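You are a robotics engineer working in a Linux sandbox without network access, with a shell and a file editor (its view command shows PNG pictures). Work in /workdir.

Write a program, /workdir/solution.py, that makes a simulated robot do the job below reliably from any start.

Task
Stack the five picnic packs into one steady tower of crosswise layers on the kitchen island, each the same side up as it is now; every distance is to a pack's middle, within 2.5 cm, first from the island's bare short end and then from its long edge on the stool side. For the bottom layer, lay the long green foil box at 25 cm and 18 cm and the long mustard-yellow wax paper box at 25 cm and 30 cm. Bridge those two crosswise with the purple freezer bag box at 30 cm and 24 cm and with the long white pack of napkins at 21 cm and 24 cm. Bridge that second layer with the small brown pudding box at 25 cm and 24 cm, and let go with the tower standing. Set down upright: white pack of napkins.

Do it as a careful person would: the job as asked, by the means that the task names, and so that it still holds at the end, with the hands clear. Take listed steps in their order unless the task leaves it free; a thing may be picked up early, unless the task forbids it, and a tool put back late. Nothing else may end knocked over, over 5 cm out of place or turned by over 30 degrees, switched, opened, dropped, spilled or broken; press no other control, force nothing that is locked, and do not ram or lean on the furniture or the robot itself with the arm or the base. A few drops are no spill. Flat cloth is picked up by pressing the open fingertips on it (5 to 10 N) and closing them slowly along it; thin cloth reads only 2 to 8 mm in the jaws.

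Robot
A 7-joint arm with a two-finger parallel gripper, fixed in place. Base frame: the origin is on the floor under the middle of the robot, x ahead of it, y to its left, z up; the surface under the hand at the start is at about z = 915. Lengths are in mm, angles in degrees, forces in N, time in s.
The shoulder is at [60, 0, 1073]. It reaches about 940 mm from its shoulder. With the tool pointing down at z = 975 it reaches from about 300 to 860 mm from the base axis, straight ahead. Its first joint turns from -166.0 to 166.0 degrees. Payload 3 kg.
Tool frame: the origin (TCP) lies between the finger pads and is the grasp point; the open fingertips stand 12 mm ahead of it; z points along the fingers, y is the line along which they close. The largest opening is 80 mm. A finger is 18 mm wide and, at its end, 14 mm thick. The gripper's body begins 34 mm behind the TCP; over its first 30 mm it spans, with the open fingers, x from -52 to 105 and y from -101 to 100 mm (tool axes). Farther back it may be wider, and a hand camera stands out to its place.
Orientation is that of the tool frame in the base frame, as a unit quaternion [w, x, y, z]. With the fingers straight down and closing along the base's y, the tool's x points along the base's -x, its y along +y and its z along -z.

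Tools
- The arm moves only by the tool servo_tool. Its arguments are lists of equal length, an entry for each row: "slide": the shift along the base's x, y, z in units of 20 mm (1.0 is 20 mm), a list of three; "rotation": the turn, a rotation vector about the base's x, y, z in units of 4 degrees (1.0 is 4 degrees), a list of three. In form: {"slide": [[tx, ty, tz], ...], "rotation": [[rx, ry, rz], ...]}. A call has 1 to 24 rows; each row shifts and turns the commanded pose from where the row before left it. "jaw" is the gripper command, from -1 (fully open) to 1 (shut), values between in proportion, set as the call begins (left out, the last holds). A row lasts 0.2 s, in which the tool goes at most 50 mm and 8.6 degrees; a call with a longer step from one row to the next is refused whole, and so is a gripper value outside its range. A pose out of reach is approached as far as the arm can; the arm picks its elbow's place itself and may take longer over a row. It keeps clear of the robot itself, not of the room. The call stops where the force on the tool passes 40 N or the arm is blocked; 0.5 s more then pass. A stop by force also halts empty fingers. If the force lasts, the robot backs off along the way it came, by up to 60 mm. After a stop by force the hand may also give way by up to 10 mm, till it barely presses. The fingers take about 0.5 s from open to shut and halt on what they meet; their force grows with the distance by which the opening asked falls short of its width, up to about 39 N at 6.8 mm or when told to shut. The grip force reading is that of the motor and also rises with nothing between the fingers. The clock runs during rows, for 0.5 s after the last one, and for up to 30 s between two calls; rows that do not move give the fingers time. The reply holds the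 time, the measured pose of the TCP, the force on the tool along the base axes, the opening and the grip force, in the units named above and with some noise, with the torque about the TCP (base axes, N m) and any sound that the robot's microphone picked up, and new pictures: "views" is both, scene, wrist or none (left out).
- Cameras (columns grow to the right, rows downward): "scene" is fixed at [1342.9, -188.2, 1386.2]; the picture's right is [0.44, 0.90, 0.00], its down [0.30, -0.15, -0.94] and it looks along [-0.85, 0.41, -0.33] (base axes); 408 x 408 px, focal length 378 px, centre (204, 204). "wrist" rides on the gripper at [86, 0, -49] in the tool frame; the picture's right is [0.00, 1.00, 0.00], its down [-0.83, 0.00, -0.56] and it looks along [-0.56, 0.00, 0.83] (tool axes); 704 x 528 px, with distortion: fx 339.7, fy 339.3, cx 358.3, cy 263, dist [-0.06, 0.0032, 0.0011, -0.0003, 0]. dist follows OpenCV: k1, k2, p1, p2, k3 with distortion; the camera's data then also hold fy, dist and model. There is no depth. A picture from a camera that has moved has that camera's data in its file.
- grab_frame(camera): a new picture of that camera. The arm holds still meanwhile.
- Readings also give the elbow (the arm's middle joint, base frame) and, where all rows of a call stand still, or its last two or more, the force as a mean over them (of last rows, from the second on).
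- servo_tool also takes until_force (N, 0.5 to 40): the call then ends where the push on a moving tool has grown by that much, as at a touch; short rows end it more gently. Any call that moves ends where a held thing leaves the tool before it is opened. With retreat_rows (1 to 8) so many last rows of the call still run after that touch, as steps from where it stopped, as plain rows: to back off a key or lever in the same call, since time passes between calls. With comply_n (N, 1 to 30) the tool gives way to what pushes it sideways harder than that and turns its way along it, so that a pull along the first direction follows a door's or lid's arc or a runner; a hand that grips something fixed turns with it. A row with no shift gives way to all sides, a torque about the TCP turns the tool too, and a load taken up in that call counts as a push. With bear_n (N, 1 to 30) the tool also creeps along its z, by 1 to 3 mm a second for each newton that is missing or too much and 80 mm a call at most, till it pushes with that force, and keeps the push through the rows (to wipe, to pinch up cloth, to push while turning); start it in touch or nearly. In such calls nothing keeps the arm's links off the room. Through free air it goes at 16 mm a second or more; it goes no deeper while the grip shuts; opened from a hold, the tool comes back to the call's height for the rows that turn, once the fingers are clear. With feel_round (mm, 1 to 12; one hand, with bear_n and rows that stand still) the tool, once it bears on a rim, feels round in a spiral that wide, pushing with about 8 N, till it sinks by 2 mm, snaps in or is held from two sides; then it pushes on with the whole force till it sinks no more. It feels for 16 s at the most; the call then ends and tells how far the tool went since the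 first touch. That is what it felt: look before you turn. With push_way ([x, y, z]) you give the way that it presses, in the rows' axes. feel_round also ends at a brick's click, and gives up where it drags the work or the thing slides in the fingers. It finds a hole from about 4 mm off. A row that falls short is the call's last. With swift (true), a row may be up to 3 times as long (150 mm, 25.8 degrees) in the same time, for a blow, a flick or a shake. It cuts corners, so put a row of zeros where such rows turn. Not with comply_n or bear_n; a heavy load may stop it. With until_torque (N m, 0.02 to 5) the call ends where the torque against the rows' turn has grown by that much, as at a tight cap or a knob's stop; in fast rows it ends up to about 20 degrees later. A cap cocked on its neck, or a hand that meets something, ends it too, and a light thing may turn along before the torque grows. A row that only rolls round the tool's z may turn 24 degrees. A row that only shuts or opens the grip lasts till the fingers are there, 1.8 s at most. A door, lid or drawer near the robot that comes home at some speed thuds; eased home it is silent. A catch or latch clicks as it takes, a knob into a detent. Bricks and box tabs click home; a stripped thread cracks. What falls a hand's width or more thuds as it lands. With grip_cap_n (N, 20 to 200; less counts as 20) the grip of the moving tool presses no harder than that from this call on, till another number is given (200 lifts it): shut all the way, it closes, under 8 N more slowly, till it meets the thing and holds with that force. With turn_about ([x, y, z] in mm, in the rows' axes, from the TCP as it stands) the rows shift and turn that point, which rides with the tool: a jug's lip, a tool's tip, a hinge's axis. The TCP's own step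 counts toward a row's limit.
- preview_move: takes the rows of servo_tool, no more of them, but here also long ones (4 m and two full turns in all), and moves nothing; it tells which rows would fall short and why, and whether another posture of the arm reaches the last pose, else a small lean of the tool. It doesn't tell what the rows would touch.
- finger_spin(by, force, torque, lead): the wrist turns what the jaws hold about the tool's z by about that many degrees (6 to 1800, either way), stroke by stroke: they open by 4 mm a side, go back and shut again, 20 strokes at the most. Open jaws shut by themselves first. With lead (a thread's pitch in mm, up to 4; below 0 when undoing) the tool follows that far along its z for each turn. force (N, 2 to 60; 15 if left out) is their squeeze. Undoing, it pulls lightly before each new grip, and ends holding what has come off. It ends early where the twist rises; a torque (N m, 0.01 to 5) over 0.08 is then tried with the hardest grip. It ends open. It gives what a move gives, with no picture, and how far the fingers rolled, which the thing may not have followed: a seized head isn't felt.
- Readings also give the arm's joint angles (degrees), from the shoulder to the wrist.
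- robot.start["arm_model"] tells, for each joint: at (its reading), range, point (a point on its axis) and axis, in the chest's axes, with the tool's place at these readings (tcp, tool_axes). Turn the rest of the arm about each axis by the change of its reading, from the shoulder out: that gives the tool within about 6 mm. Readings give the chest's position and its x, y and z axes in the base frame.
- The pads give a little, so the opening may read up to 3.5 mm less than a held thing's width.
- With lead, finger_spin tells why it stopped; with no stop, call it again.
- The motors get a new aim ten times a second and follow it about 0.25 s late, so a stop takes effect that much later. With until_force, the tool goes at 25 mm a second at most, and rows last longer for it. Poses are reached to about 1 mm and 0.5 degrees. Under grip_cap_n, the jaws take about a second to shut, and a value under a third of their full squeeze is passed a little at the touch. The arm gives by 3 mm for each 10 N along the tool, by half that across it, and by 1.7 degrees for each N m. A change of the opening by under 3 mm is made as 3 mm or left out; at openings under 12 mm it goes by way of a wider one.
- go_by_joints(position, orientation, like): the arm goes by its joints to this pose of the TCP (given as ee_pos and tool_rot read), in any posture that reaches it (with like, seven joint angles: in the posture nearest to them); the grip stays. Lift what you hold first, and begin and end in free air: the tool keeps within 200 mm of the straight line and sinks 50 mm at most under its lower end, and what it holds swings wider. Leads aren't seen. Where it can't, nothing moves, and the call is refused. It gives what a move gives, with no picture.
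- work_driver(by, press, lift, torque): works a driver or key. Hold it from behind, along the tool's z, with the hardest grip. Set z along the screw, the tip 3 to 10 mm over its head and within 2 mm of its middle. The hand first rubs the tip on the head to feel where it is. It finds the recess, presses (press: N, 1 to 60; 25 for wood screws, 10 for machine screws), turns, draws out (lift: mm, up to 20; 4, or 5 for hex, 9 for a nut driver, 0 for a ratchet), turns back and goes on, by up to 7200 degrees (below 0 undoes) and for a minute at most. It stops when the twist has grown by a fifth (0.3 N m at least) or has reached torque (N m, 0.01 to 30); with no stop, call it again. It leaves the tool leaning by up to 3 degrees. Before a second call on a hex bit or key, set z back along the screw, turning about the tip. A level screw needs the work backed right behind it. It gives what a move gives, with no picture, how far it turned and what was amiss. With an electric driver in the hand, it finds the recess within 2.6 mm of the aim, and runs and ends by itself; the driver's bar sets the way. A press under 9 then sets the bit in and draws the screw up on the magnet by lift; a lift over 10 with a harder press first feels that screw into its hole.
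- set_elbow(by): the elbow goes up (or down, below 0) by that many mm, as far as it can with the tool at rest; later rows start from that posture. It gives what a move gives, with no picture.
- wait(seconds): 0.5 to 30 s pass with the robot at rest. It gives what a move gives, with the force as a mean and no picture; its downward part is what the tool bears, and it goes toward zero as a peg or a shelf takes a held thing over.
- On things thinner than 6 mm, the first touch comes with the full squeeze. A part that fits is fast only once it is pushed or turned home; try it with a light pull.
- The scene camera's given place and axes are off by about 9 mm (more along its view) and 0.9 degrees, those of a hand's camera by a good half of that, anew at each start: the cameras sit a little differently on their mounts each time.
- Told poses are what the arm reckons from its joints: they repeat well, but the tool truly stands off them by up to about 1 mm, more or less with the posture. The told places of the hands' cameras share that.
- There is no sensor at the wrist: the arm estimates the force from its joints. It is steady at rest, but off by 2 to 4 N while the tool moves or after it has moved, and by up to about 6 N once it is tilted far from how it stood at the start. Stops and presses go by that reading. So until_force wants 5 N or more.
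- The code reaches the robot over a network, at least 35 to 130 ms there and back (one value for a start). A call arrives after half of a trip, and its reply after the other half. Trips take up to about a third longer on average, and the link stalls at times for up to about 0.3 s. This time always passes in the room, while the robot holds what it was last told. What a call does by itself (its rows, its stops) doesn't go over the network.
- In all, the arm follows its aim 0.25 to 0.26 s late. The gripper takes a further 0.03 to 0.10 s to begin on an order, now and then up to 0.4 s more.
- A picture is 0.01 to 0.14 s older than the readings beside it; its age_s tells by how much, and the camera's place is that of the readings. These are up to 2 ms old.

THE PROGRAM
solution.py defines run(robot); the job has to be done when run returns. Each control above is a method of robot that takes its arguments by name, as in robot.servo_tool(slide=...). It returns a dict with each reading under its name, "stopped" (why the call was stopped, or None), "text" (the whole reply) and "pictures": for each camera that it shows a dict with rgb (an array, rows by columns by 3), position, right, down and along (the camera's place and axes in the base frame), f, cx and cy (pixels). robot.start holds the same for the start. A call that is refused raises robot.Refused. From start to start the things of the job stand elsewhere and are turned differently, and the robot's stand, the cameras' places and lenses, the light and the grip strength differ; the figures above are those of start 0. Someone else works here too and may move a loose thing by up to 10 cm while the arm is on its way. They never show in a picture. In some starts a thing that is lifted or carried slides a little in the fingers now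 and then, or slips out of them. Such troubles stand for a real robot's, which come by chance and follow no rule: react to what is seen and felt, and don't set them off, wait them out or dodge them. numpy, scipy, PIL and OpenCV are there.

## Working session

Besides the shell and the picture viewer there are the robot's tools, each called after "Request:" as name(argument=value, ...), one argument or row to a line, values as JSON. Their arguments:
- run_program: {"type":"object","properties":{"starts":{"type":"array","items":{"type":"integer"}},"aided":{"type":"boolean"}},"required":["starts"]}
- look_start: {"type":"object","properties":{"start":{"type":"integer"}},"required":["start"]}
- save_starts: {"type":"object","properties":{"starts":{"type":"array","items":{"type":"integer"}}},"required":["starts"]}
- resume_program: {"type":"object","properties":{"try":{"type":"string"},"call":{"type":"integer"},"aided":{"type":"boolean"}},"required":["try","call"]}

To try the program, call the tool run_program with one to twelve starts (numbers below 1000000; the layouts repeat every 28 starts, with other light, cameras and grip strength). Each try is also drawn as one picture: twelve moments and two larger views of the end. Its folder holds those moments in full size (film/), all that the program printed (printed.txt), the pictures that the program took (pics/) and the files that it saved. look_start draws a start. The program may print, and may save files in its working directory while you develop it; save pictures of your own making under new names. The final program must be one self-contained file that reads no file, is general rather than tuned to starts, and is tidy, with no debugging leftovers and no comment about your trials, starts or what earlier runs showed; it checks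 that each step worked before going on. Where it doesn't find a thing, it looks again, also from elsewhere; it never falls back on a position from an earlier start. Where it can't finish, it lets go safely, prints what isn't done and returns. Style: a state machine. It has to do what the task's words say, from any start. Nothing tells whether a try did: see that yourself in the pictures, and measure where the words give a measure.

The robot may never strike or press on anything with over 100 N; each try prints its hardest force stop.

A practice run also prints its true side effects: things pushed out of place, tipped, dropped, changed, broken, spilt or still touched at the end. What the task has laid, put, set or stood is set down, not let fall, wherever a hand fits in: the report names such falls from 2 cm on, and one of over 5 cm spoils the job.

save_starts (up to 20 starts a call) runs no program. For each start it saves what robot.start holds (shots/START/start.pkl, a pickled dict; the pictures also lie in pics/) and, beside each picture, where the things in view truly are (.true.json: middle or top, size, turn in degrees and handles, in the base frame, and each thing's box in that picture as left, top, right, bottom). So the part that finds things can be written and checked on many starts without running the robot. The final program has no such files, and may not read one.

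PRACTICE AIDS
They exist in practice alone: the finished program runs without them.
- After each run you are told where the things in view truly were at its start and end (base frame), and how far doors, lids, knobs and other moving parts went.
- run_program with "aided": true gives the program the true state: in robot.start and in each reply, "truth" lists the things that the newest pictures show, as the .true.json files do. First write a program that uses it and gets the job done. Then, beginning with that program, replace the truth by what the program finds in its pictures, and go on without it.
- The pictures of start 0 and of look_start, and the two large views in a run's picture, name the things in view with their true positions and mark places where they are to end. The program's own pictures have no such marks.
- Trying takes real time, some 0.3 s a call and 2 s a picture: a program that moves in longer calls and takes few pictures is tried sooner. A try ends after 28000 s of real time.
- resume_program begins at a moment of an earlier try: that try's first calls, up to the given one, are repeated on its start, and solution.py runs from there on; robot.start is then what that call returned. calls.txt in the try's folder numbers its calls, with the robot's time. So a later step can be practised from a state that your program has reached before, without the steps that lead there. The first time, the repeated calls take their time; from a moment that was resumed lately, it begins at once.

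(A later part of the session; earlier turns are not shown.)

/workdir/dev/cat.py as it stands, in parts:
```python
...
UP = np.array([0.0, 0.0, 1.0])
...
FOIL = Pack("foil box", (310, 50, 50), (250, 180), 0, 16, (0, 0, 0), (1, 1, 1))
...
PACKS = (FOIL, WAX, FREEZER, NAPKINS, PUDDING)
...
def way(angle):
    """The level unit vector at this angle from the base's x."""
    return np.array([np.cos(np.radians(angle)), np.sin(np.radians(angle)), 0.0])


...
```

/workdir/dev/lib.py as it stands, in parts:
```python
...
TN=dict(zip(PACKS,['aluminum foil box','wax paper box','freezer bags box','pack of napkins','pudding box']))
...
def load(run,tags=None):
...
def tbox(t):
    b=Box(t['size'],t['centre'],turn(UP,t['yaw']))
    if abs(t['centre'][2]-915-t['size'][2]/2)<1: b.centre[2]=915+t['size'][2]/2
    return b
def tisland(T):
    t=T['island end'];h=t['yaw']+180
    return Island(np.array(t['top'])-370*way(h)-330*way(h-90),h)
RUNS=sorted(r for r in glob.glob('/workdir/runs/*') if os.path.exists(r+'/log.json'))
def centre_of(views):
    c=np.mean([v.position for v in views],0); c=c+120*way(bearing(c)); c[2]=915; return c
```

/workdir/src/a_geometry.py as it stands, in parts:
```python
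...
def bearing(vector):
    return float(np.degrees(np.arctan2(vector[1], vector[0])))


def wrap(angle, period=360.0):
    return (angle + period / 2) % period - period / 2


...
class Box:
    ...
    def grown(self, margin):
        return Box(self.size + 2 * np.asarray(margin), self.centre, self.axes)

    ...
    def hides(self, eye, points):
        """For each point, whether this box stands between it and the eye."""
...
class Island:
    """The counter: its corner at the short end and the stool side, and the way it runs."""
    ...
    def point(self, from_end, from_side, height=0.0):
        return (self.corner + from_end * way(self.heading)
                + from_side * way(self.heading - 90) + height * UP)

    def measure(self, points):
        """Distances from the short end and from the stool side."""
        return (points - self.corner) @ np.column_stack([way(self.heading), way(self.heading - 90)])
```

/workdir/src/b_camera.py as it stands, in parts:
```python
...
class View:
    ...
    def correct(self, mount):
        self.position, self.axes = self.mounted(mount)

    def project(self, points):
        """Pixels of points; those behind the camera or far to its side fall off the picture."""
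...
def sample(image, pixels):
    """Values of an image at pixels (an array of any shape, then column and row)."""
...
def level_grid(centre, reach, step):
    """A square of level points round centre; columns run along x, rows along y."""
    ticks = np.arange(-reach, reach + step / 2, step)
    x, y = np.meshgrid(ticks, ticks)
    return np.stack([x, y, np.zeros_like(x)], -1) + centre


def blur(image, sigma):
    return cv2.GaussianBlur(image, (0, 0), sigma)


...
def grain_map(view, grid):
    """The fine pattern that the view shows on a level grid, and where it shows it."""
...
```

```bash
cd /workdir && cat src/b_camera.py && cat dev/lib.py && cat dev/t_cal.py && cat dev/mont.py
```

```text
# ---------------------------------------------------------------- pictures

class View:
    """A picture with the place of its camera; mount corrects the place that is told."""

    def __init__(self, picture):
        self.rgb = np.asarray(picture["rgb"])
        self.told_position = np.array(picture["position"], float)
        told = np.column_stack([picture["right"], picture["down"], picture["along"]])
        self.told_axes = Rotation.from_matrix(told).as_matrix()
        self.focal = np.array([picture["f"], picture.get("fy", picture["f"])])
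        self.middle = np.array([picture["cx"], picture["cy"]])
        self.distortion = np.array(picture.get("dist", np.zeros(5)), float)
        self.clear = np.ones(self.rgb.shape[:2], np.float32)
        self.position, self.axes = self.told_position, self.told_axes

    def mounted(self, mount):
        return (self.told_position + self.told_axes @ mount[3:6],
                self.told_axes @ turn(mount[:3], 1.0))

    def correct(self, mount):
        self.position, self.axes = self.mounted(mount)

    def project(self, points):
        """Pixels of points; those behind the camera or far to its side fall off the picture."""
        local = (points - self.position) @ self.axes
        depth = np.maximum(local[..., 2], 1e-3)
        x, y = local[..., 0] / depth, local[..., 1] / depth
        shrink = np.minimum(1.0, 2.2 / np.maximum(np.hypot(x, y), 1e-9))
        x, y = x * shrink, y * shrink
        k1, k2, p1, p2, k3 = self.distortion
        r2 = x * x + y * y
        radial = 1 + r2 * (k1 + r2 * (k2 + r2 * k3))
        bent = np.stack([x * radial + 2 * p1 * x * y + p2 * (r2 + 2 * x * x),
                         y * radial + 2 * p2 * x * y + p1 * (r2 + 2 * y * y)], -1)
        return bent * self.focal + self.middle

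    def outline(self, box):
        return cv2.convexHull(np.round(self.project(box.corners)).astype(np.int32))

    def blank_fingers(self, position, axes, opening):
        for part in finger_parts(opening, back=-44.0):
            cv2.fillConvexPoly(self.clear, self.outline(part.grown(4).carried(position, axes)), 0)
        self.clear[-18:] = 0
        self.clear[:3] = self.clear[:, :3] = self.clear[:, -3:] = 0


def sample(image, pixels):
    """Values of an image at pixels (an array of any shape, then column and row)."""
    flat = np.asarray(pixels, np.float32).reshape(-1, 2)
    rows = np.resize(flat, (len(flat) // 1024 + 1, 1024, 2))
    values = cv2.remap(image, rows, None, cv2.INTER_LINEAR, borderMode=cv2.BORDER_CONSTANT)
    values = values.reshape(-1, *image.shape[2:])[:len(flat)]
    return values.reshape(*np.shape(pixels)[:-1], *image.shape[2:])


def level_grid(centre, reach, step):
    """A square of level points round centre; columns run along x, rows along y."""
    ticks = np.arange(-reach, reach + step / 2, step)
    x, y = np.meshgrid(ticks, ticks)
    return np.stack([x, y, np.zeros_like(x)], -1) + centre


def blur(image, sigma):
    return cv2.GaussianBlur(image, (0, 0), sigma)


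# ---------------------------------------------------------------- the counter

def grain_map(view, grid):
    """The fine pattern that the view shows on a level grid, and where it shows it."""
    pixels = view.project(grid)
    grey = np.log(view.rgb.astype(np.float32).mean(2) + 10)
    steep = (view.position[2] - grid[..., 2]) > 0.5 * np.linalg.norm(grid - view.position, axis=-1)
    seen = ((sample(view.clear, pixels) > 0.99) & steep).astype(np.float32)
    flat = sample(grey, pixels) * seen
    fine = blur(flat, 0.8) / (blur(seen, 0.8) + 1e-6) - blur(flat, 4) / (blur(seen, 4) + 1e-6)
    return np.tanh(fine / 0.06) * seen, seen > 0


def peak_offset(three):
    curve = three[0] - 2 * three[1] + three[2]
    return 0.5 * (three[0] - three[2]) / curve if curve < 0 else 0.0


def match_grain(views, centre):
    """Spots of the counter as pairs of views see them: (view, other view, place, other place)."""
    step, patch, search = 2.0, 16, 11
    grid = level_grid(centre, 600, step)
    maps = [grain_map(view, grid) for view in views]
    wide = patch + search
    spots = range(wide, len(grid) - wide, 22)
    matches = []
    for (i, (one, one_seen)), (j, (two, two_seen)) in itertools.combinations(enumerate(maps), 2):
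        for row, col in itertools.product(spots, spots):
            small = np.s_[row - patch:row + patch + 1, col - patch:col + patch + 1]
            large = np.s_[row - wide:row + wide + 1, col - wide:col + wide + 1]
            if not (one_seen[small].all() and two_seen[large].all()):
                continue
            likeness = cv2.matchTemplate(two[large], one[small], cv2.TM_CCOEFF_NORMED)
            _, best, _, (x, y) = cv2.minMaxLoc(likeness)
            if best > 0.6 and 0 < min(x, y) and max(x, y) < 2 * search:
                shift = (x - search + peak_offset(likeness[y, x - 1:x + 2]),
                         y - search + peak_offset(likeness[y - 1:y + 2, x]), 0.0)
                matches.append((i, j, grid[row, col], grid[row, col] + step * np.array(shift)))
    return matches


def calibrate(views, centre):
    """The camera's mount error and the counter's height, from the grain in several views."""
    matches = match_grain(views, centre)
    if len(matches) < 40:
        return None
    first, second, here, there = (np.array(column) for column in zip(*matches))
    origins = np.array([view.position for view in views])
    frames = np.array([view.axes for view in views])
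    rays = [np.einsum("nij,ni->nj", frames[k], p - origins[k]) for k, p in ((first, here), (second, there))]
    doubt = np.array([0.5, 0.5, 0.5, 4.0, 4.0, 4.0, 3.0])

    def misfit(unknowns):
        origin, frame = (np.array(column) for column in zip(*(v.mounted(unknowns) for v in views)))
        hits = []
        for k, ray in zip((first, second), rays):
            run = np.einsum("nij,nj->ni", frame[k], ray)
            drop = COUNTER_HEIGHT + unknowns[6] - origin[k, 2]
            hits.append(origin[k, :2] + run[:, :2] * (drop / run[:, 2])[:, None])
        return np.concatenate([(hits[0] - hits[1]).ravel(), unknowns / doubt])

    unknowns = np.zeros(7)
    for loss, scale in (("soft_l1", 1.0), ("cauchy", 0.7)):
        unknowns = least_squares(misfit, unknowns, loss=loss, f_scale=scale, x_scale=doubt).x
    agreeing = np.hypot(*misfit(unknowns)[:-7].reshape(-1, 2).T) < 1.5
    return (unknowns[:6], COUNTER_HEIGHT + unknowns[6]) if agreeing.sum() >= 40 else None

import json,glob,sys,time,os
import numpy as np,cv2
np.set_printoptions(suppress=True,precision=2,linewidth=170)
src=''.join(open(f).read() for f in sorted(glob.glob('/workdir/src/*.py')))
import types
S=types.ModuleType('S'); sys.modules['S']=S
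exec(compile(src,'sol','exec'),S.__dict__)
open('/workdir/dev/cat.py','w').write(src)
globals().update({k:v for k,v in S.__dict__.items() if not k.startswith('__')})
TN=dict(zip(PACKS,['aluminum foil box','wax paper box','freezer bags box','pack of napkins','pudding box']))
def quat(q): return Rotation.from_quat([*q[1:],q[0]]).as_matrix()
def pic(f):
    p=json.load(open(f[:-4]+'.json')); p['rgb']=cv2.imread(f)[:,:,::-1].copy(); return p
def load(run,tags=None):
    L=json.load(open(run+'/log.json')); fs=sorted(glob.glob(run+'/pics/*_wrist.png'))[1:]
    poss=np.array([json.load(open(f[:-4]+'.json'))['position'] for f in fs]); out=[]; k=0
    for e in L:
        while np.abs(poss[k]-e['pos']).max()>1e-3: k+=1
        f=fs[k]; k+=1
        if tags and not any(e['tag'].startswith(t) for t in tags): continue
        v=View(pic(f)); v.blank_fingers(np.array(e['ee']),quat(e['q']),e['width']); v.e=e; v.file=f; out.append(v)
    return out
def tbox(t):
    b=Box(t['size'],t['centre'],turn(UP,t['yaw']))
    if abs(t['centre'][2]-915-t['size'][2]/2)<1: b.centre[2]=915+t['size'][2]/2
    return b
def tisland(T):
    t=T['island end'];h=t['yaw']+180
    return Island(np.array(t['top'])-370*way(h)-330*way(h-90),h)
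RUNS=sorted(r for r in glob.glob('/workdir/runs/*') if os.path.exists(r+'/log.json'))
def centre_of(views):
    c=np.mean([v.position for v in views],0); c=c+120*way(bearing(c)); c[2]=915; return c
from lib import *
import pickle
out={}
for r in RUNS:
    vs=load(r,['survey']); t=time.time(); c=centre_of(vs)
    m=match_grain(vs,c)
    a=calibrate(vs,c)
    for v in vs: v.correct(a[0])
    c[2]=a[1]; b=calibrate(vs,c); m2=match_grain(vs,c); res=np.array([np.linalg.norm(x[2]-x[3]) for x in m2])
    h=calibrate([vs[i] for i in (0,2,3,4)],c)
    print(r[-12:],len(m),len(m2),np.median(res).round(2),b[0],round(b[1],1),'|',a[0]-b[0],round(a[1]-b[1],1),'|',h[0]-b[0],round(time.time()-t,1)); out[r]=b
pickle.dump(out,open('/workdir/dev/cal.pkl','wb'))
import sys,cv2,numpy as np
out,cols,scale=sys.argv[1],int(sys.argv[2]),float(sys.argv[3])
ims=[]
for f in sys.argv[4:]:
    im=cv2.imread(f); h,w=im.shape[:2]
    if not ims: W,H=int(w*scale),int(h*scale)
    k=min(W/w,H/h); im=cv2.resize(im,(int(w*k),int(h*k)),interpolation=cv2.INTER_AREA)
    c=np.zeros((H,W,3),np.uint8); c[:im.shape[0],:im.shape[1]]=im
    cv2.putText(c,'/'.join(f.split('/')[-3:])[-32:],(3,14),0,0.45,(0,255,0),1); ims.append(c)
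while len(ims)%cols: ims.append(ims[0]*0)
cv2.imwrite(out,np.vstack([np.hstack(ims[i:i+cols]) for i in range(0,len(ims),cols)]))
```

```bash
cd /workdir && cat dev/aided1.py
```

```text
import json, itertools, cv2
import numpy as np
from scipy.spatial.transform import Rotation as Rot

TOP=915.
NAMES=['aluminum foil box','wax paper box','freezer bags box','pack of napkins','pudding box']
GOAL=[(250,180,0,0),(250,300,0,0),(300,240,90,48.5),(210,240,90,48.5),(250,240,0,123.5)]
UP=np.array([0,0,1.])
LOG=[]
def Rz(d): return Rot.from_euler('z',d,degrees=True).as_matrix()
def Ry(d): return Rot.from_euler('y',d,degrees=True).as_matrix()
def tool(yaw,tilt=0):
    return Rz(yaw)@Ry(180-tilt)
def wrap(a): return (a+180)%360-180
class Arm:
    def __init__(s,robot):
        s.robot=robot; s.take(robot.start)
    def take(s,r):
        s.r=r; s.p=np.array(r['ee_pos']); w,x,y,z=r['tool_rot']; s.R=Rot.from_quat([x,y,z,w]).as_matrix()
        if 'truth' in r: s.truth={**getattr(s,'truth',{}),**{t['name']:t for t in r['truth']}}
        if r['stopped']: print('STOP',r['stopped'][:200])
    def heading(s): return np.degrees(np.arctan2(-s.R[1,0],-s.R[0,0]))
    def rows(s,p,R,step,turn):
        d=np.asarray(p)-s.p; rv=Rot.from_matrix(R@s.R.T).as_rotvec(degrees=True)
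        n=int(max(1,np.ceil(np.linalg.norm(d)/step),np.ceil(np.linalg.norm(rv)/turn)))
        return [(d/n/20).tolist()]*n,[(rv/n/4).tolist()]*n
    def move(s,p,R=None,step=30,turn=7,**k):
        R=s.R if R is None else R
        a,b=s.rows(p,R,step,turn)
        for i in range(0,len(a),24):
            s.take(s.robot.servo_tool(slide=a[i:i+24],rotation=b[i:i+24],**k))
            if s.r['stopped']: return False
        e=np.linalg.norm(s.p-p)
        if e>3: print('short by',s.p-p)
        return True
    def jaw(s,w,n=3,**k):
        s.take(s.robot.servo_tool(slide=[[0,0,0]]*n,rotation=[[0,0,0]]*n,jaw=float(1-w/40),**k))
    def look(s,tag,views='wrist'):
        s.take(s.robot.servo_tool(slide=[[0,0,0]],rotation=[[0,0,0]],views=views))
        LOG.append(dict(tag=tag,pos=s.r['pictures']['wrist']['position'].tolist(),t=s.r['time_s'],ee=s.r['ee_pos'],q=s.r['tool_rot'],width=s.r['gripper_width'],truth=s.truth))
        json.dump(LOG,open('log.json','w'))
    def say(s,tag,n):
        t=s.truth[n]; loc=s.R.T@(np.array(t['centre'])-s.p)
        print(f"{tag:10s} t={s.r['time_s']} ee={s.r['ee_pos']} F={s.r['contact_force']} M={s.r['moment']} w={s.r['gripper_width']} g={s.r['grasp_force']} q={s.r['joint angles']} obj={t['centre']} yaw={t['yaw']} tilt={t['tilt']} loc={loc.round(1)}")
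def stretch(p,R):
    sh=np.array([60,0,1073.]); f=p-207*R[:,2]-sh; ax=f@R[:,2]
    return np.hypot(ax,np.linalg.norm(f-ax*R[:,2])-88)
def grid(xs,ys,zs): return np.array(list(itertools.product(xs,ys,zs)),float)
def hand(w):
    P=[grid([-9,0,9],[s*(w/2),s*(w/2+7),s*(w/2+14)],[12]) for s in(1,-1)]
    P+=[grid([-10,0,10],[s*(w/2+20)],[-8]) for s in(1,-1)]+[grid([-10,0,10],[s*(w/2+27)],[-20]) for s in(1,-1)]
    return np.vstack(P),grid(np.linspace(-52,105,12),np.linspace(-101,101,15),[-34])
def dist(P,t):
    q=(P-np.array(t['centre']))@Rz(t['yaw']); h=np.array(t['size'])/2
    d=np.c_[np.abs(q[:,:2])-h[:2],q[:,2]-h[2]]
    return (np.linalg.norm(np.maximum(d,0),axis=1)+np.minimum(d.max(1),0)).min()
def plan(arm,n,gpos,gyaw):
    t=arm.truth[n]; L,W,H=t['size']; c=np.array(t['centre']); best=[]
    az=np.degrees(np.arctan2(c[1],c[0]-60)); gaz=np.degrees(np.arctan2(gpos[1],gpos[0]-60))
    for flip,off,tilt,depth,gap in itertools.product((0,180),np.arange(-80,81,8),(0,5,-5,10,-10),(20,14,9),(12,7)):
        if abs(off)>L/2-20: continue
        yaw=az+wrap(t['yaw']+flip-az)
        if not -100<yaw-az<150: continue
        R=tool(yaw,tilt); p=c+Rz(yaw)[:,0]*off+UP*(H/2-depth)
        if max(stretch(p,R),stretch(p+UP*60,R))>712: continue
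        f,b=hand(min(80,W+2*gap)); f=f@R.T+p; b=b@R.T+p
        cl=min([dist(np.vstack([f,b]),arm.truth[m]) for m in NAMES if m!=n]+[dist(b,t)])
        if cl<3: continue
        gy=min([gaz+wrap(gyaw+k-gaz) for k in(0,180)],key=lambda y:abs(y-gaz-20)+0.3*abs(y-yaw))
        cost=abs(off)/20+abs(tilt)/5+(20-depth)/8+(12-gap)/5+max(0,10-cl)/2+abs(yaw-az-20)/90
        best.append((cost,yaw,off,tilt,depth,gap,gy,cl))
    return min(best)
def run(robot):
    np.set_printoptions(suppress=True)
    arm=Arm(robot)
    ie=arm.truth['island end']; ang=ie['yaw']+180; U=Rz(ang)[:,0]; V=-Rz(ang)[:,1]
    corner=np.array(ie['top'])-370*U-330*V
    def view(cam,yaw,tilt,tag):
        R=tool(yaw,tilt); p=np.asarray(cam)-R@np.array([86,0,-49.])
        d=wrap(yaw-arm.heading())
        arm.move(p,R,step=45,turn=8); arm.look(tag)
        print(tag,arm.r['ee_pos'],arm.r['joint angles'])
    sh=np.array([60,0,0.])
    mid=np.mean([arm.truth[n]['centre'] for n in NAMES],0)
    az=np.degrees(np.arctan2(mid[1],mid[0]-60))
    for da,r,z,dy,tl in [(-25,480,1380,0,-15),(0,480,1380,0,-15),(25,480,1380,0,-15),(30,380,1330,70,-25),(5,330,1400,0,-30),(-25,380,1330,-60,-25)]:
        view(sh+Rz(az+da)[:,0]*r+UP*z,az+da+dy,tl,'survey')
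    for n,(gu,gv,ga,gz) in zip(NAMES,GOAL):
        gpos=corner+gu*U+gv*V+UP*(gz+arm.truth[n]['size'][2]/2)
        for attempt in range(3):
            for h in (200,110,45,None):
                pl=plan(arm,n,gpos,ang+ga); _,yaw,off,tilt,depth,gap,gy,cl=pl
                t=arm.truth[n]; L,W,H=t['size']; c=np.array(t['centre']); R=tool(yaw,tilt); p=c+Rz(yaw)[:,0]*off+UP*(H/2-depth)
                if h is None: break
                q=p+UP*h
                while stretch(q,R)>712: q=q-5*Rz(np.degrees(np.arctan2(q[1],q[0]-60)))[:,0]
                if h==200: print(n,np.round(pl,1)); arm.move([*arm.p[:2],max(arm.p[2],1120)])
                if h==45: q[2]=max(q[2],1015)
                arm.move(q,R,jaw=float(1-min(80,W+2*gap)/40)); arm.look(f'hover{h} {n}'); arm.say(f'hover{h}',n)
            arm.move([*p[:2],arm.p[2]],R)
            ok=arm.move(p,R,step=5,until_force=10); arm.look('down '+n); arm.say('down',n)
            arm.jaw(0,n=6,grip_cap_n=20); arm.say('grip',n)
            lift=25+gz
            for f in np.linspace(0,1,30):
                cc=c*(1-f)+gpos*f; aa=yaw*(1-f)+gy*f
                for m in NAMES:
                    o=arm.truth[m]
                    if m!=n and f>0.03 and cv2.rotatedRectangleIntersection(((cc[0],cc[1]),(L+10,W+10),float(aa)),(tuple(o['centre'][:2]),tuple(o['size'][:2]),o['yaw']))[0]:
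                        lift=max(lift,o['foot_top_z'][1]-TOP+20)
            print('lift',lift)
            arm.move(p+UP*min(lift,60),R,step=12); arm.look('lift '+n); arm.say('lift',n)
            if arm.r['gripper_width']<W-8:
                arm.jaw(80); continue
            q=gpos+Rz(gy)[:,0]*off+UP*(H/2-depth); G=tool(gy,tilt)
            w=p+UP*lift
            arm.move(w,R,step=12); arm.say('top',n)
            arm.move([*q[:2],w[2]],G,step=20,turn=5); arm.look('carried '+n,'both'); arm.say('carried',n)
            if arm.r['gripper_width']<W-8:
                arm.jaw(80); continue
            arm.move(q+UP*20,G,step=8)
            arm.move(q-UP*8,G,step=1.3,until_force=6); arm.say('touch',n); print('  expected z',q[2])
            arm.jaw(min(80,W+20)); arm.say('open',n)
            arm.move(arm.p+UP*45,step=10); arm.move(arm.p+UP*150); arm.look('placed '+n); arm.say('placed',n)
            break
    g=corner+250*U+240*V; g[2]=0
    view(g-U*40+UP*1330,ang,-25,'final')
    view(g+V*120+UP*1330,ang+70,-15,'final')
    for n in NAMES:
        t=arm.truth[n]; d=np.array(t['centre'])-corner; print('END',n,round(d@U),round(d@V),t['centre'][2],t['yaw']-ang,t['tilt'])
```

```bash
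cd /workdir && python dev/mont.py dev/m.png 3 0.75 $(ls runs/009_start58/pics/*_wrist.png | tail -6) && ls runs/009_start58/pics
```

```text
000_scene.json
000_scene.png
000_wrist.json
000_wrist.png
002_wrist.json
002_wrist.png
005_wrist.json
005_wrist.png
007_wrist.json
007_wrist.png
010_wrist.json
010_wrist.png
012_wrist.json
012_wrist.png
015_wrist.json
015_wrist.png
```

View /workdir/dev/m.png

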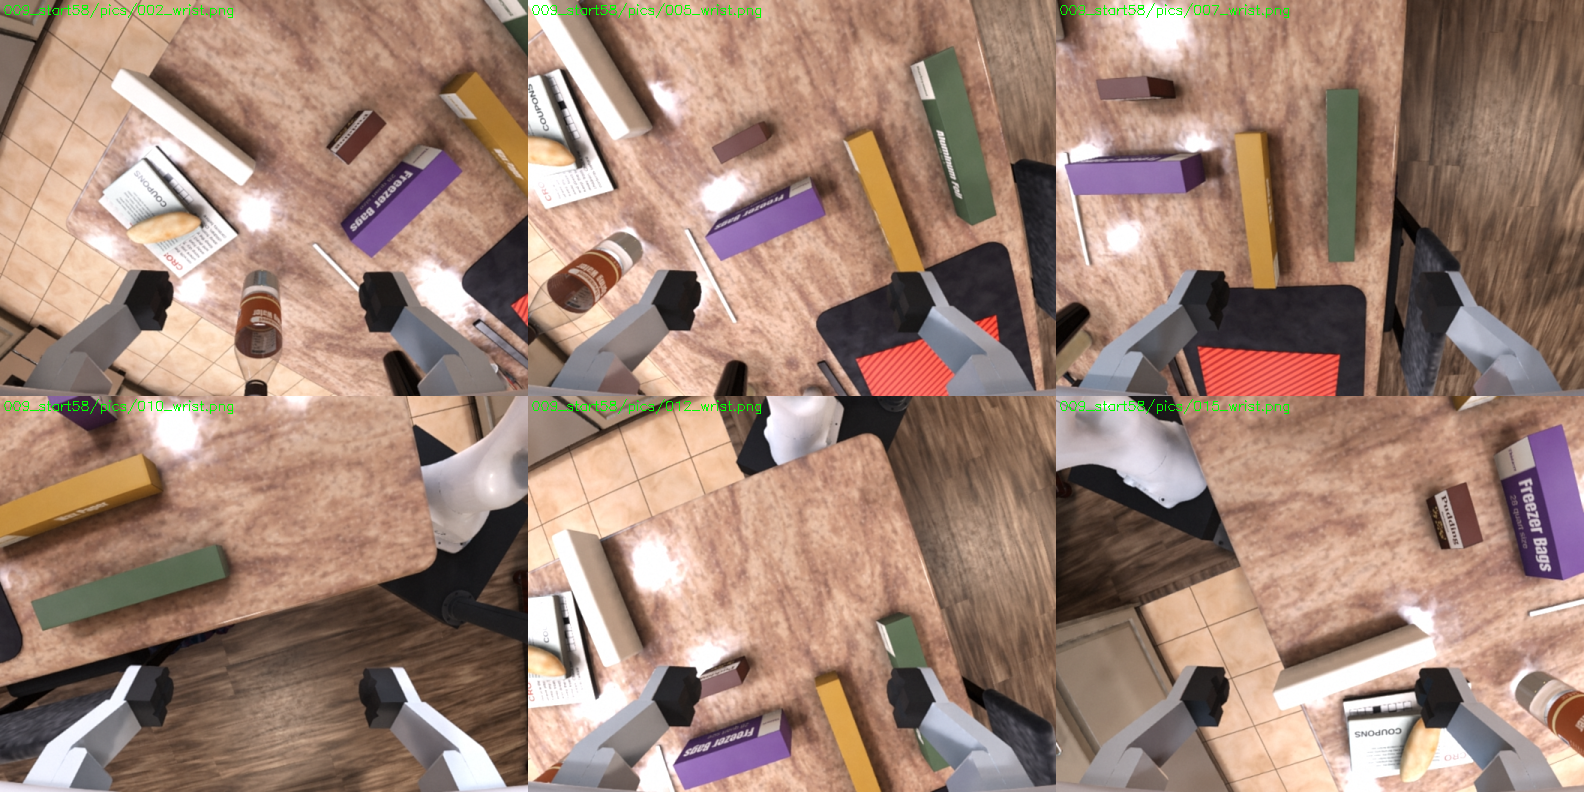

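```bash
cd /workdir/dev && cat > t_isl0.py <<'EOF'
from lib import *
import pickle
cal=pickle.load(open('cal.pkl','rb'))
tiles=[]
for r in [RUNS[i] for i in (1,4,7,9,12,15)]:
    vs=load(r,['survey']); c=centre_of(vs); c[2]=cal[r][1]
    for v in vs: v.correct(cal[r][0])
    g=level_grid(c,750,2.0)
    maps=[grain_map(v,g) for v in vs]
    num=np.zeros(g.shape[:2],np.float32); cnt=num.copy(); best=num-1
    for (a,sa),(b,sb) in itertools.combinations(maps,2):
        m=(sa&sb).astype(np.float32)
        s=3.0
        ab=blur(a*b*m,s); aa=blur(a*a*m,s); bb=blur(b*b*m,s)
        n=ab/np.sqrt(aa*bb+1e-4)
        num+=n*m; cnt+=m; best=np.where(m>0,np.maximum(best,n),best)
    mean=num/np.maximum(cnt,1)
    im=cv2.cvtColor(np.clip(128+127*mean,0,255).astype(np.uint8),cv2.COLOR_GRAY2BGR); im[cnt==0]=(60,0,0)
    I=tisland(vs[0].e['truth'])
    for p,q in (((0,0),(900,0)),((0,0),(0,950))):
        P=[((I.point(*x)-g[0,0])[:2]/2).astype(int) for x in (p,q)]
        for t in np.linspace(0,1,20): cv2.circle(im,tuple((P[0]*(1-t)+P[1]*t).astype(int)),1,(0,0,255),-1)
    tiles.append(cv2.resize(im,(560,560),interpolation=cv2.INTER_AREA))
cv2.imwrite('m.png',np.vstack([np.hstack(tiles[:3]),np.hstack(tiles[3:])]))
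EOF
python t_isl0.py
```

```text
(no output)
```

View /workdir/dev/m.png

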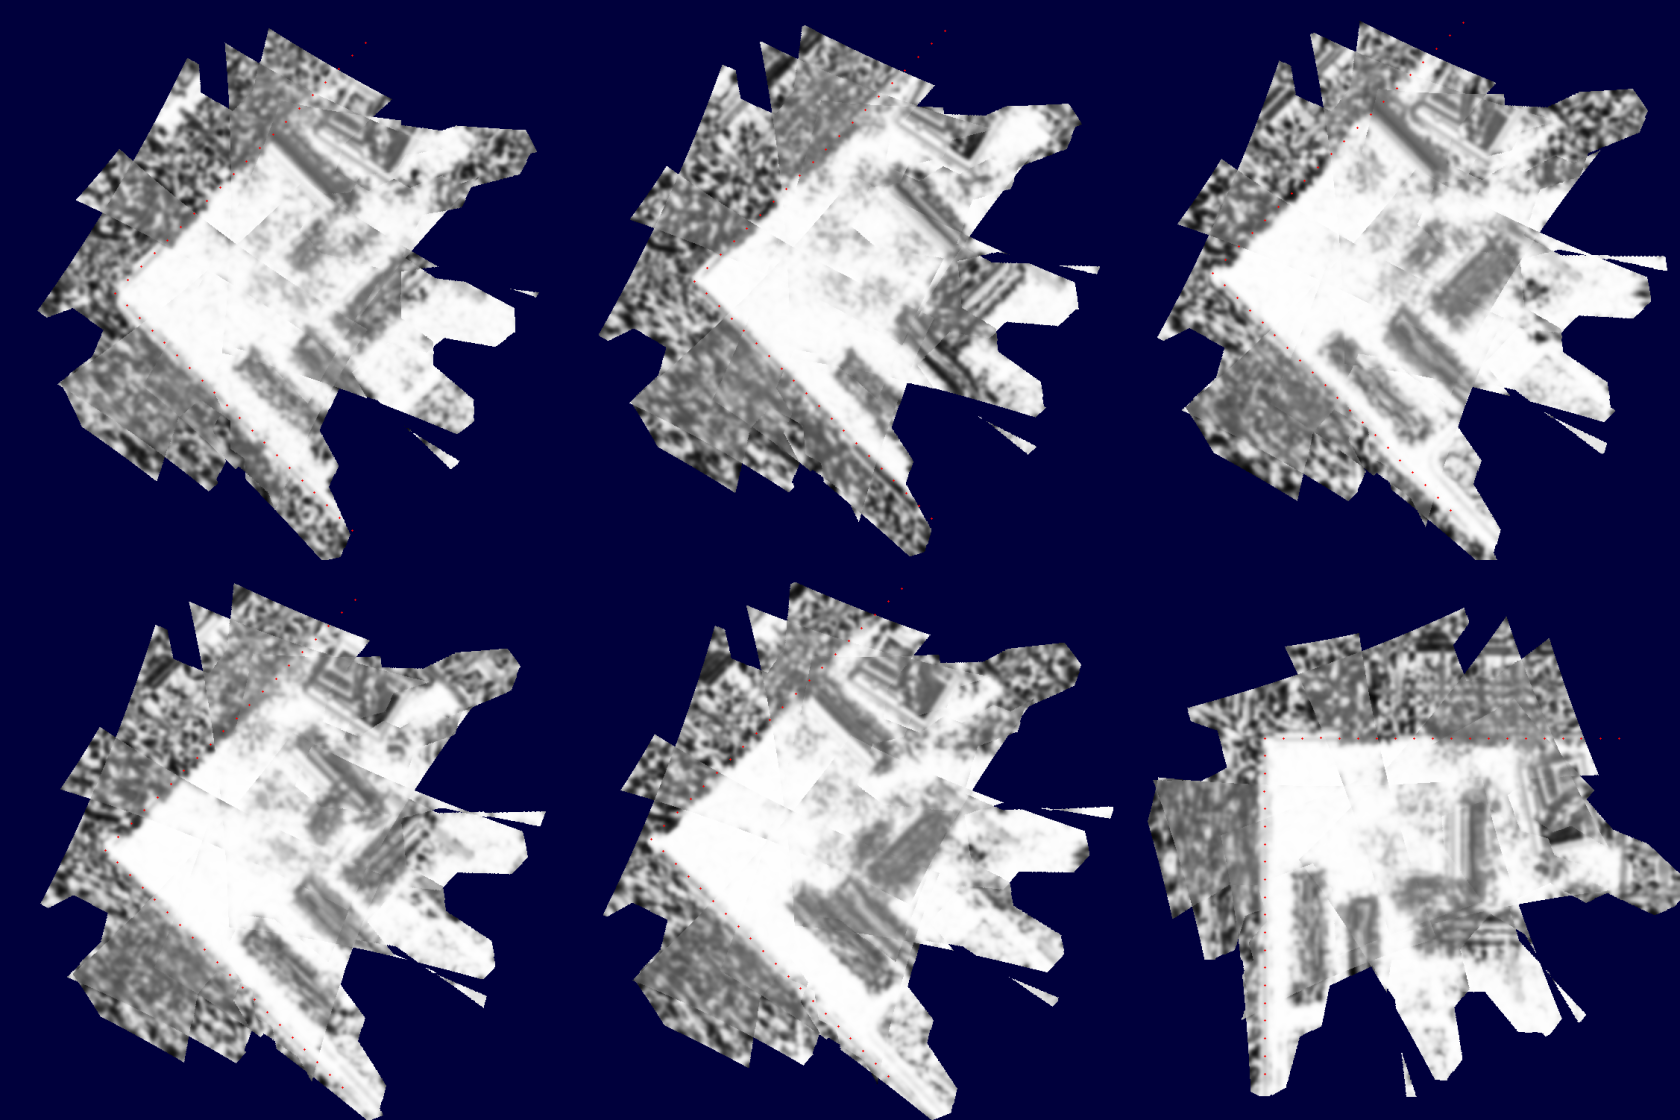

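```bash
cd /workdir && cat > src/c_island.py <<'EOF'


def grain_agreement(views, grid):
    """How well the views agree on the grid: above zero on the counter, below zero off it."""
    maps = [grain_map(view, grid) for view in views]
    total = np.zeros(grid.shape[:2], np.float32)
    count = total.copy()
    for (one, one_seen), (two, two_seen) in itertools.combinations(maps, 2):
        both = (one_seen & two_seen).astype(np.float32)
        power = blur(one * one * both, 3) * blur(two * two * both, 3)
        total += both * (blur(one * two * both, 3) / np.sqrt(power + 1e-4) - 0.45)
        count += both
    return total / np.maximum(count, 1)


def rough_island(views, centre):
    """The quarter of the plane, with the robot before its short end, that holds the counter."""
    grid = level_grid(centre, 750, 2.0)
    score = grain_agreement(views, grid)
    points, score = grid[::2, ::2].reshape(-1, 3), blur(score, 1)[::2, ::2].ravel()
    points, score = points[score != 0], score[score != 0]
    step, cells = 4.0, 300
    best, found = 0.0, None
    for heading in bearing(centre) + np.arange(-60.0, 100.0):
        frame = Island(centre[2] * UP - 500 * way(heading - 90), heading)
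        index = np.floor(frame.measure(points) / step).astype(int)
        inside = ((index >= 0) & (index < cells)).all(1)
        table = np.bincount(index[inside] @ (cells, 1), score[inside], cells * cells)
        beyond = table.reshape(cells, cells)[::-1, ::-1].cumsum(0).cumsum(1)[::-1, ::-1]
        cell = np.unravel_index(np.argmax(beyond), beyond.shape)
        if beyond[cell] > best:
            best, found = beyond[cell], Island(frame.point(*step * np.array(cell)), heading)
    return found


def edge_strength(views, start, along, outward):
    """How strong a border the views show beside a line: rows along it, columns 1 mm across."""
    distances = np.arange(60.0, 700.0, 2.0)
    points = start + distances[:, None, None] * along + np.arange(-40.0, 41.0)[:, None] * outward
    total = np.zeros(points.shape[:2], np.float32)
    for view in views:
        pixels = view.project(points)
        colour = sample(np.log(view.rgb.astype(np.float32) + 10), pixels)
        change = np.gradient(cv2.GaussianBlur(colour, (0, 0), sigmaX=1.0, sigmaY=4.0), axis=1)
        seen = cv2.erode(sample(view.clear, pixels), np.ones((17, 7), np.uint8)) > 0.99
        total += np.tanh(np.linalg.norm(change, axis=2) / 0.08) * seen
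    return distances, total


def find_island(views, centre):
    """The island with both of its edges placed on the borders that the views show."""
    rough = rough_island(views, centre)
    if rough is None:
        return None
    inward, across = way(rough.heading), way(rough.heading - 90)
    edges = (edge_strength(views, rough.corner, across, -inward),
             edge_strength(views, rough.corner, inward, -across))
    shifts = np.arange(-16.0, 16.1, 0.5)
    fits = []
    for twist in np.arange(-2.0, 2.01, 0.1):
        profiles = []
        for sign, (distances, strength) in zip((-1, 1), edges):
            columns = 40 + shifts[:, None] + sign * np.radians(twist) * (distances - 300)
            rows = np.broadcast_to(np.arange(len(distances)), columns.shape)
            profiles.append(sample(strength, np.stack([columns, rows], -1)).mean(1))
        contrast = min(profile.max() / (np.median(profile) + 1e-3) for profile in profiles)
        fits.append((sum(profile.max() for profile in profiles), twist, contrast,
                     *(shifts[np.argmax(profile)] for profile in profiles)))
    _, twist, contrast, end_shift, side_shift = max(fits)
    if contrast < 1.5:
        return None
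    swing = 300 * np.radians(twist)
    return Island(rough.point(-end_shift - swing, -side_shift + swing), rough.heading + twist)
EOF
cd dev && cat > t_isl.py <<'EOF'
from lib import *
import pickle
cal=pickle.load(open('cal.pkl','rb'))
for r in RUNS:
    vs=load(r,['survey']); c=centre_of(vs); c[2]=cal[r][1]
    for v in vs: v.correct(cal[r][0])
    I=tisland(vs[0].e['truth']); t=time.time()
    a=rough_island(vs,c); t1=time.time()-t; b=find_island(vs,c)
    f=lambda x:'None' if x is None else (I.measure(x.point(250,240))-(250,240),round(wrap(x.heading-I.heading),2))
    print(r[-12:],round(c[2],1),f(a),f(b),round(t1,1), I.heading)
EOF
python t_isl.py
```

```text
s/005_start0 916.3 (array([ 10.54, -10.02]), np.float64(0.22)) (array([ 1.89, -1.25]), np.float64(-0.08)) 1.1 45.0
s/006_start1 910.9 (array([ 6.48, -6.34]), np.float64(1.41)) (array([ 1.48, -2.01]), np.float64(0.01)) 1.1 45.0
/006_start10 914.9 (array([ 16.07, -12.2 ]), np.float64(0.03)) (array([ 3.79, -1.37]), np.float64(-0.17)) 1.1 90.0
/006_start15 916.3 (array([14.43, -1.23]), np.float64(0.16)) (array([ 4.34, -4.56]), np.float64(-0.24)) 1.1 0.0
/006_start18 914.8 (array([12.96,  1.03]), np.float64(0.13)) (array([3.96, 0.05]), np.float64(0.13)) 1.1 45.0
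/006_start20 915.9 (array([13.3 , -1.98]), np.float64(-0.25)) (array([ 1.88, -1.69]), np.float64(0.15)) 1.1 0.0
s/006_start6 914.3 (array([ 3.75, -3.43]), np.float64(2.01)) (array([ 1.27, -1.24]), np.float64(0.01)) 1.1 90.0
/009_start58 913.5 (array([ 15.45, -13.57]), np.float64(-0.29)) (array([ 4.57, -1.37]), np.float64(0.01)) 1.1 45.0
/009_start59 915.0 (array([ 7.59, -3.31]), np.float64(1.35)) (array([-0.36, -1.53]), np.float64(0.35)) 1.1 45.0
/009_start60 916.8 (array([15.37, -8.44]), np.float64(0.52)) (array([ 3.44, -1.77]), np.float64(0.02)) 1.2 45.0
/009_start61 913.4 (array([ 13.61, -15.17]), np.float64(-0.14)) (array([-0.43, -0.21]), np.float64(-0.14)) 1.2 45.0
/009_start63 914.5 (array([ 4.77, -8.27]), np.float64(1.03)) (array([ 2.5 , -1.23]), np.float64(-0.07)) 1.3 45.0
/009_start64 915.7 (array([ 13.72, -20.27]), np.float64(-1.04)) (array([ 4.94, -3.67]), np.float64(-0.14)) 1.2 45.0
/009_start65 912.8 (array([ 5.66, -6.81]), np.float64(1.01)) (array([ 0.86, -1.23]), np.float64(-0.09)) 1.1 45.0
/009_start67 914.5 (array([ 16.18, -14.59]), np.float64(-0.72)) (array([ 0.25, -0.69]), np.float64(-0.02)) 1.1 45.0
/009_start68 915.7 (array([ 7.81, -9.28]), np.float64(0.68)) (array([ 0.53, -0.73]), np.float64(0.08)) 1.2 90.0
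/009_start69 916.7 (array([ 18.74, -12.51]), np.float64(-2.16)) (array([ 2.55, -1.01]), np.float64(-0.16)) 1.2 90.0
/009_start70 914.3 (array([ 19.23, -12.99]), np.float64(-2.03)) (array([4.61, 0.52]), np.float64(-0.13)) 1.2 45.0
/009_start72 914.4 (array([ 8.42, -1.62]), np.float64(1.62)) (array([ 2.41, -1.34]), np.float64(0.12)) 1.2 45.0
```

```bash
cd /workdir && python - <<'EOF'
import re
s=open('src/c_island.py').read()
s=s.replace("np.arange(-40.0, 41.0)","np.arange(-60.0, 61.0)").replace("np.arange(-16.0, 16.1, 0.5)","np.arange(-30.0, 30.1, 0.5)").replace("np.arange(-2.0, 2.01, 0.1)","np.arange(-4.0, 4.01, 0.1)").replace("columns = 40 +","columns = 60 +")
open('src/c_island.py','w').write(s)
EOF
cd dev && python t_isl.py | awk '{print $1,$(NF-6),$(NF-5),$(NF-4),$(NF-3),$(NF-2)}' && cat > t_col.py <<'EOF'
from lib import *
import pickle
import matplotlib; matplotlib.use('Agg'); import matplotlib.pyplot as plt
cal=pickle.load(open('cal.pkl','rb'))
rng=np.random.default_rng(0)
D={p.name:[] for p in PACKS}; G=[]
for r in RUNS:
    vs=load(r,['survey','hover','placed','final'])
    for v in vs:
        v.correct(cal[r][0]); T=v.e['truth']; I=tisland(T)
        boxes={p:tbox(T[TN[p]]) for p in PACKS if TN[p] in T}
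        im=np.log(blur(v.rgb.astype(np.float32),0.8)+6)
        F=np.stack([im[...,0]-im[...,1],im[...,2]-im[...,1],im.mean(2)],-1)
        m=np.zeros(v.clear.shape,np.uint8)
        uv=rng.uniform((10,10),(730,660),(6000,2)); P=I.corner+uv[:,:1]*way(I.heading)+uv[:,1:]*way(I.heading-90)
        px=v.project(P); ok=sample(v.clear,px)>0.99
        for b in boxes.values(): ok&=~b.grown(3).hides(v.position,P)
        if ok.sum()<100: continue
        g=sample(F,px)[ok]; ref=np.median(g,0); G.append(g[:60]-ref)
        for p,b in boxes.items():
            if T[TN[p]]['tilt']>4: continue
            L=rng.uniform(-1,1,(200,3))*(b.half-4); L[:,2]=b.half[2]; P=b.centre+L@b.axes.T
            px=v.project(P); ok=sample(v.clear,px)>0.99
            for q,o in boxes.items():
                if q!=p: ok&=~o.grown(3).hides(v.position,P)
            if ok.sum()>50: D[p.name].append((np.median(sample(F,px)[ok],0)-ref,ref,v.file))
pickle.dump(D,open('col.pkl','wb'))
G=np.vstack(G)
fig,ax=plt.subplots(1,2,figsize=(16,8))
ax[0].plot(G[:,0],G[:,1],'.',c='gray',ms=1); ax[1].plot(G[:,0],G[:,2],'.',c='gray',ms=1)
for p,c in zip(PACKS,'gymcr'):
    X=np.array([d[0] for d in D[p.name]]); print(p.name,len(X),np.median(X,0),X.std(0),np.percentile(X,1,0),np.percentile(X,99,0))
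    ax[0].plot(X[:,0],X[:,1],c+'.'); ax[1].plot(X[:,0],X[:,2],c+'.')
X=np.array([d[1] for d in D[FOIL.name]]); print('ref',np.median(X,0),X.min(0),X.max(0))
plt.tight_layout(); plt.savefig('m.png',dpi=90)
EOF
python t_col.py
```

```text
s/005_start0 np.float64(0.22)) (array([ 1.89, -1.25]), np.float64(-0.08))
s/006_start1 np.float64(1.41)) (array([ 1.48, -2.01]), np.float64(0.01))
/006_start10 np.float64(0.03)) (array([ 3.79, -1.37]), np.float64(-0.17))
/006_start15 np.float64(0.16)) (array([ 4.34, -4.56]), np.float64(-0.24))
/006_start18 1.03]), np.float64(0.13)) (array([3.96, 0.05]), np.float64(0.13))
/006_start20 np.float64(-0.25)) (array([ 1.88, -1.69]), np.float64(0.15))
s/006_start6 np.float64(2.01)) (array([ 1.27, -1.24]), np.float64(0.01))
/009_start58 np.float64(-0.29)) (array([ 4.57, -1.37]), np.float64(0.01))
/009_start59 -3.31]), np.float64(1.35)) (array([-0.36, -1.53]), np.float64(0.35))
/009_start60 np.float64(0.52)) (array([ 3.44, -1.77]), np.float64(0.02))
/009_start61 -15.17]), np.float64(-0.14)) (array([-0.43, -0.21]), np.float64(-0.14))
/009_start63 (array([ 2.5 , -1.23]), np.float64(-0.07))
/009_start64 (array([ 4.78, -1.1 ]), np.float64(-0.04))
/009_start65 np.float64(1.01)) (array([ 0.86, -1.23]), np.float64(-0.09))
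/009_start67 np.float64(-0.72)) (array([ 0.25, -0.69]), np.float64(-0.02))
/009_start68 np.float64(0.68)) (array([ 0.53, -0.73]), np.float64(0.08))
/009_start69 np.float64(-2.16)) (array([ 1.92, -0.97]), np.float64(-0.06))
/009_start70 -12.99]), np.float64(-2.03)) (array([4.61, 0.52]), np.float64(-0.13))
/009_start72 np.float64(1.62)) (array([ 2.41, -1.34]), np.float64(0.12))Traceback (most recent call last):
  File "/workdir/dev/t_col.py", line 3, in <module>
    import matplotlib; matplotlib.use('Agg'); import matplotlib.pyplot as plt
    ^^^^^^^^^^^^^^^^^
ModuleNotFoundError: No module named 'matplotlib'
```

View /workdir/dev/m.png

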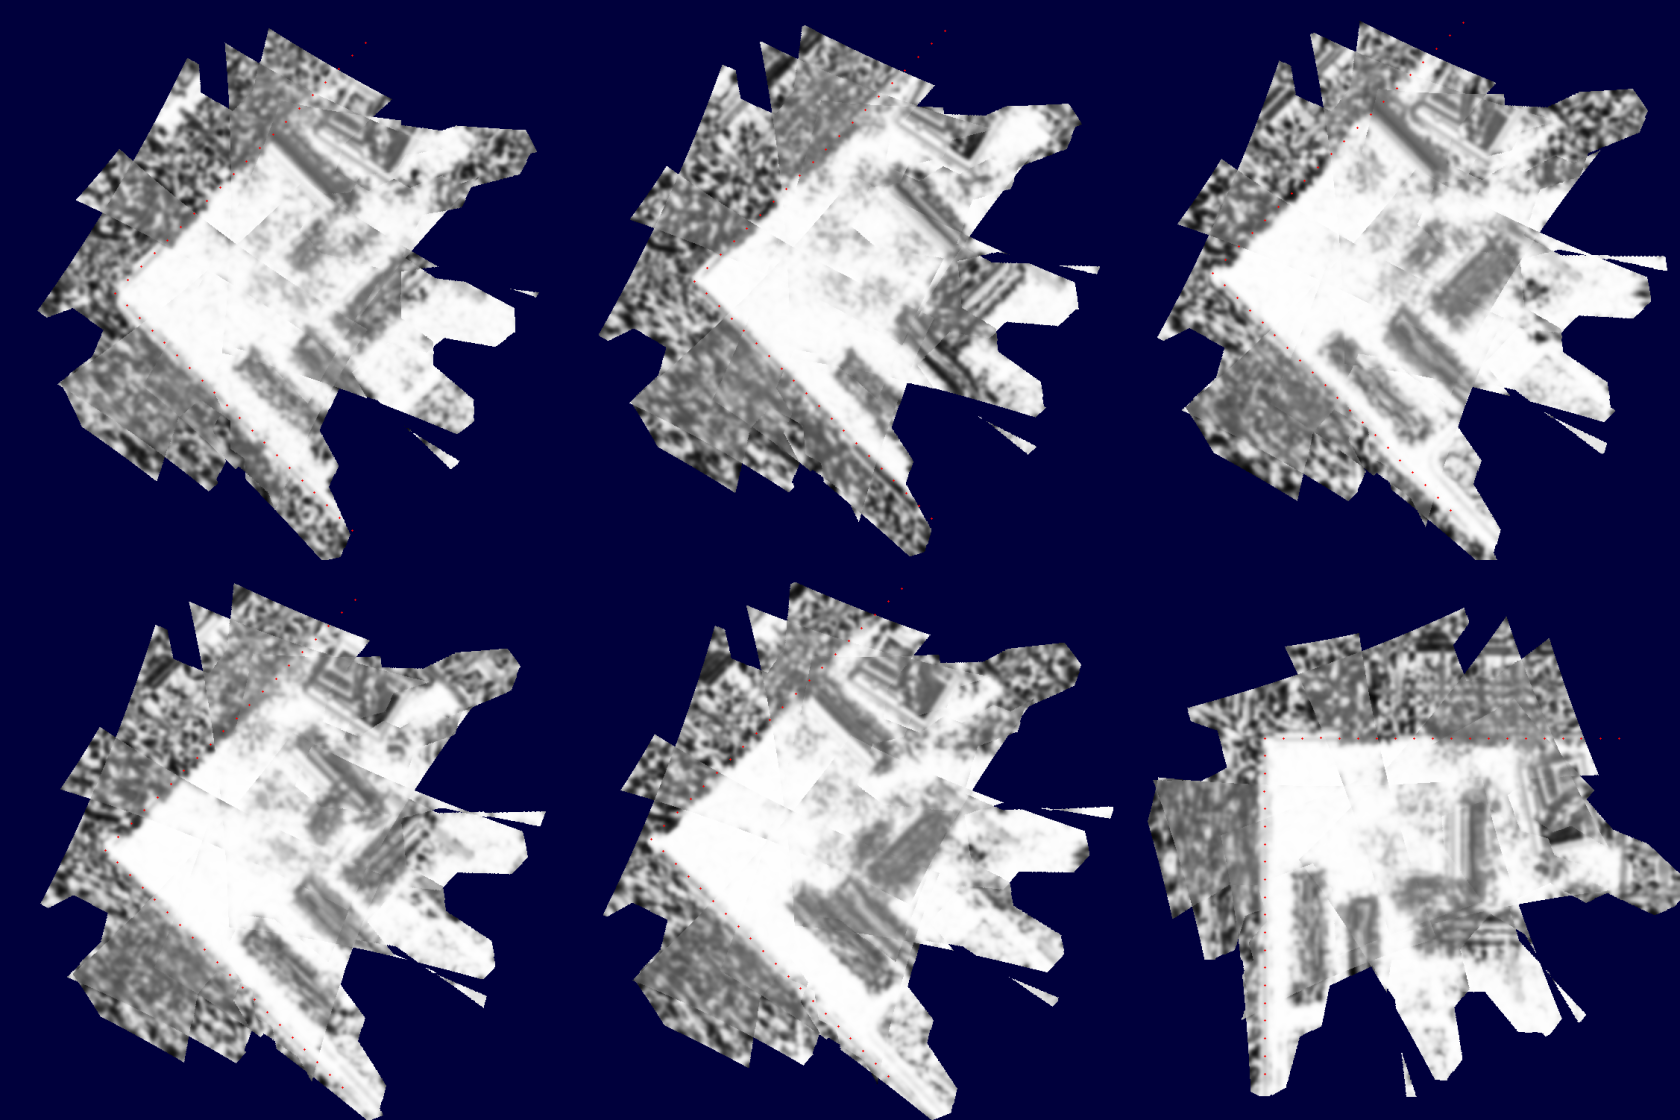

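```bash
cd /workdir/dev && python - <<'EOF'
s=open('t_col.py').read()
s=s.replace("import matplotlib; matplotlib.use('Agg'); import matplotlib.pyplot as plt\n","")
s=s[:s.index("fig,ax=")]+'''
im=np.full((700,1400,3),255,np.uint8)
def put(X,c,r):
    for x in X:
        cv2.circle(im,(int(350+x[0]*400),int(350-x[1]*300)),r,c,-1); cv2.circle(im,(int(1050+x[0]*400),int(350-x[2]*250)),r,c,-1)
put(G,(150,150,150),0)
for p,c in zip(PACKS,[(0,160,0),(0,180,220),(200,0,200),(220,200,0),(0,0,255)]):
    X=np.array([d[0] for d in D[p.name]]); print(p.name,len(X),np.median(X,0),X.std(0),np.percentile(X,1,0),np.percentile(X,99,0)); put(X,c,2)
X=np.array([d[1] for d in D[FOIL.name]]); print('ref',np.median(X,0),X.min(0),X.max(0)); print('granite',G.std(0))
cv2.imwrite('m.png',im)
'''
open('t_col.py','w').write(s)
EOF
python t_col.py
```

```text
foil box 121 [-0.36 -0.05 -0.43] [0.04 0.04 0.13] [-0.43 -0.11 -0.75] [-0.19  0.06 -0.04]
wax paper box 170 [ 0.04 -0.55 -0.15] [0.03 0.08 0.1 ] [-0.03 -0.63 -0.44] [ 0.1  -0.31  0.16]
freezer bag box 146 [ 0.08  0.65 -0.22] [0.06 0.06 0.15] [-0.02  0.53 -0.54] [ 0.2   0.76 -0.02]
pack of napkins 152 [-0.21  0.19  0.5 ] [0.02 0.03 0.11] [-0.27  0.13  0.15] [-0.17  0.24  0.64]
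pudding box 171 [ 0.17  0.1  -0.65] [0.1  0.06 0.19] [-0.04 -0.02 -1.04] [ 0.35  0.23 -0.26]
ref [ 0.24 -0.24  4.92] [ 0.05 -0.37  4.5 ] [ 0.33 -0.15  5.46]
granite [0.06 0.06 0.25]
```

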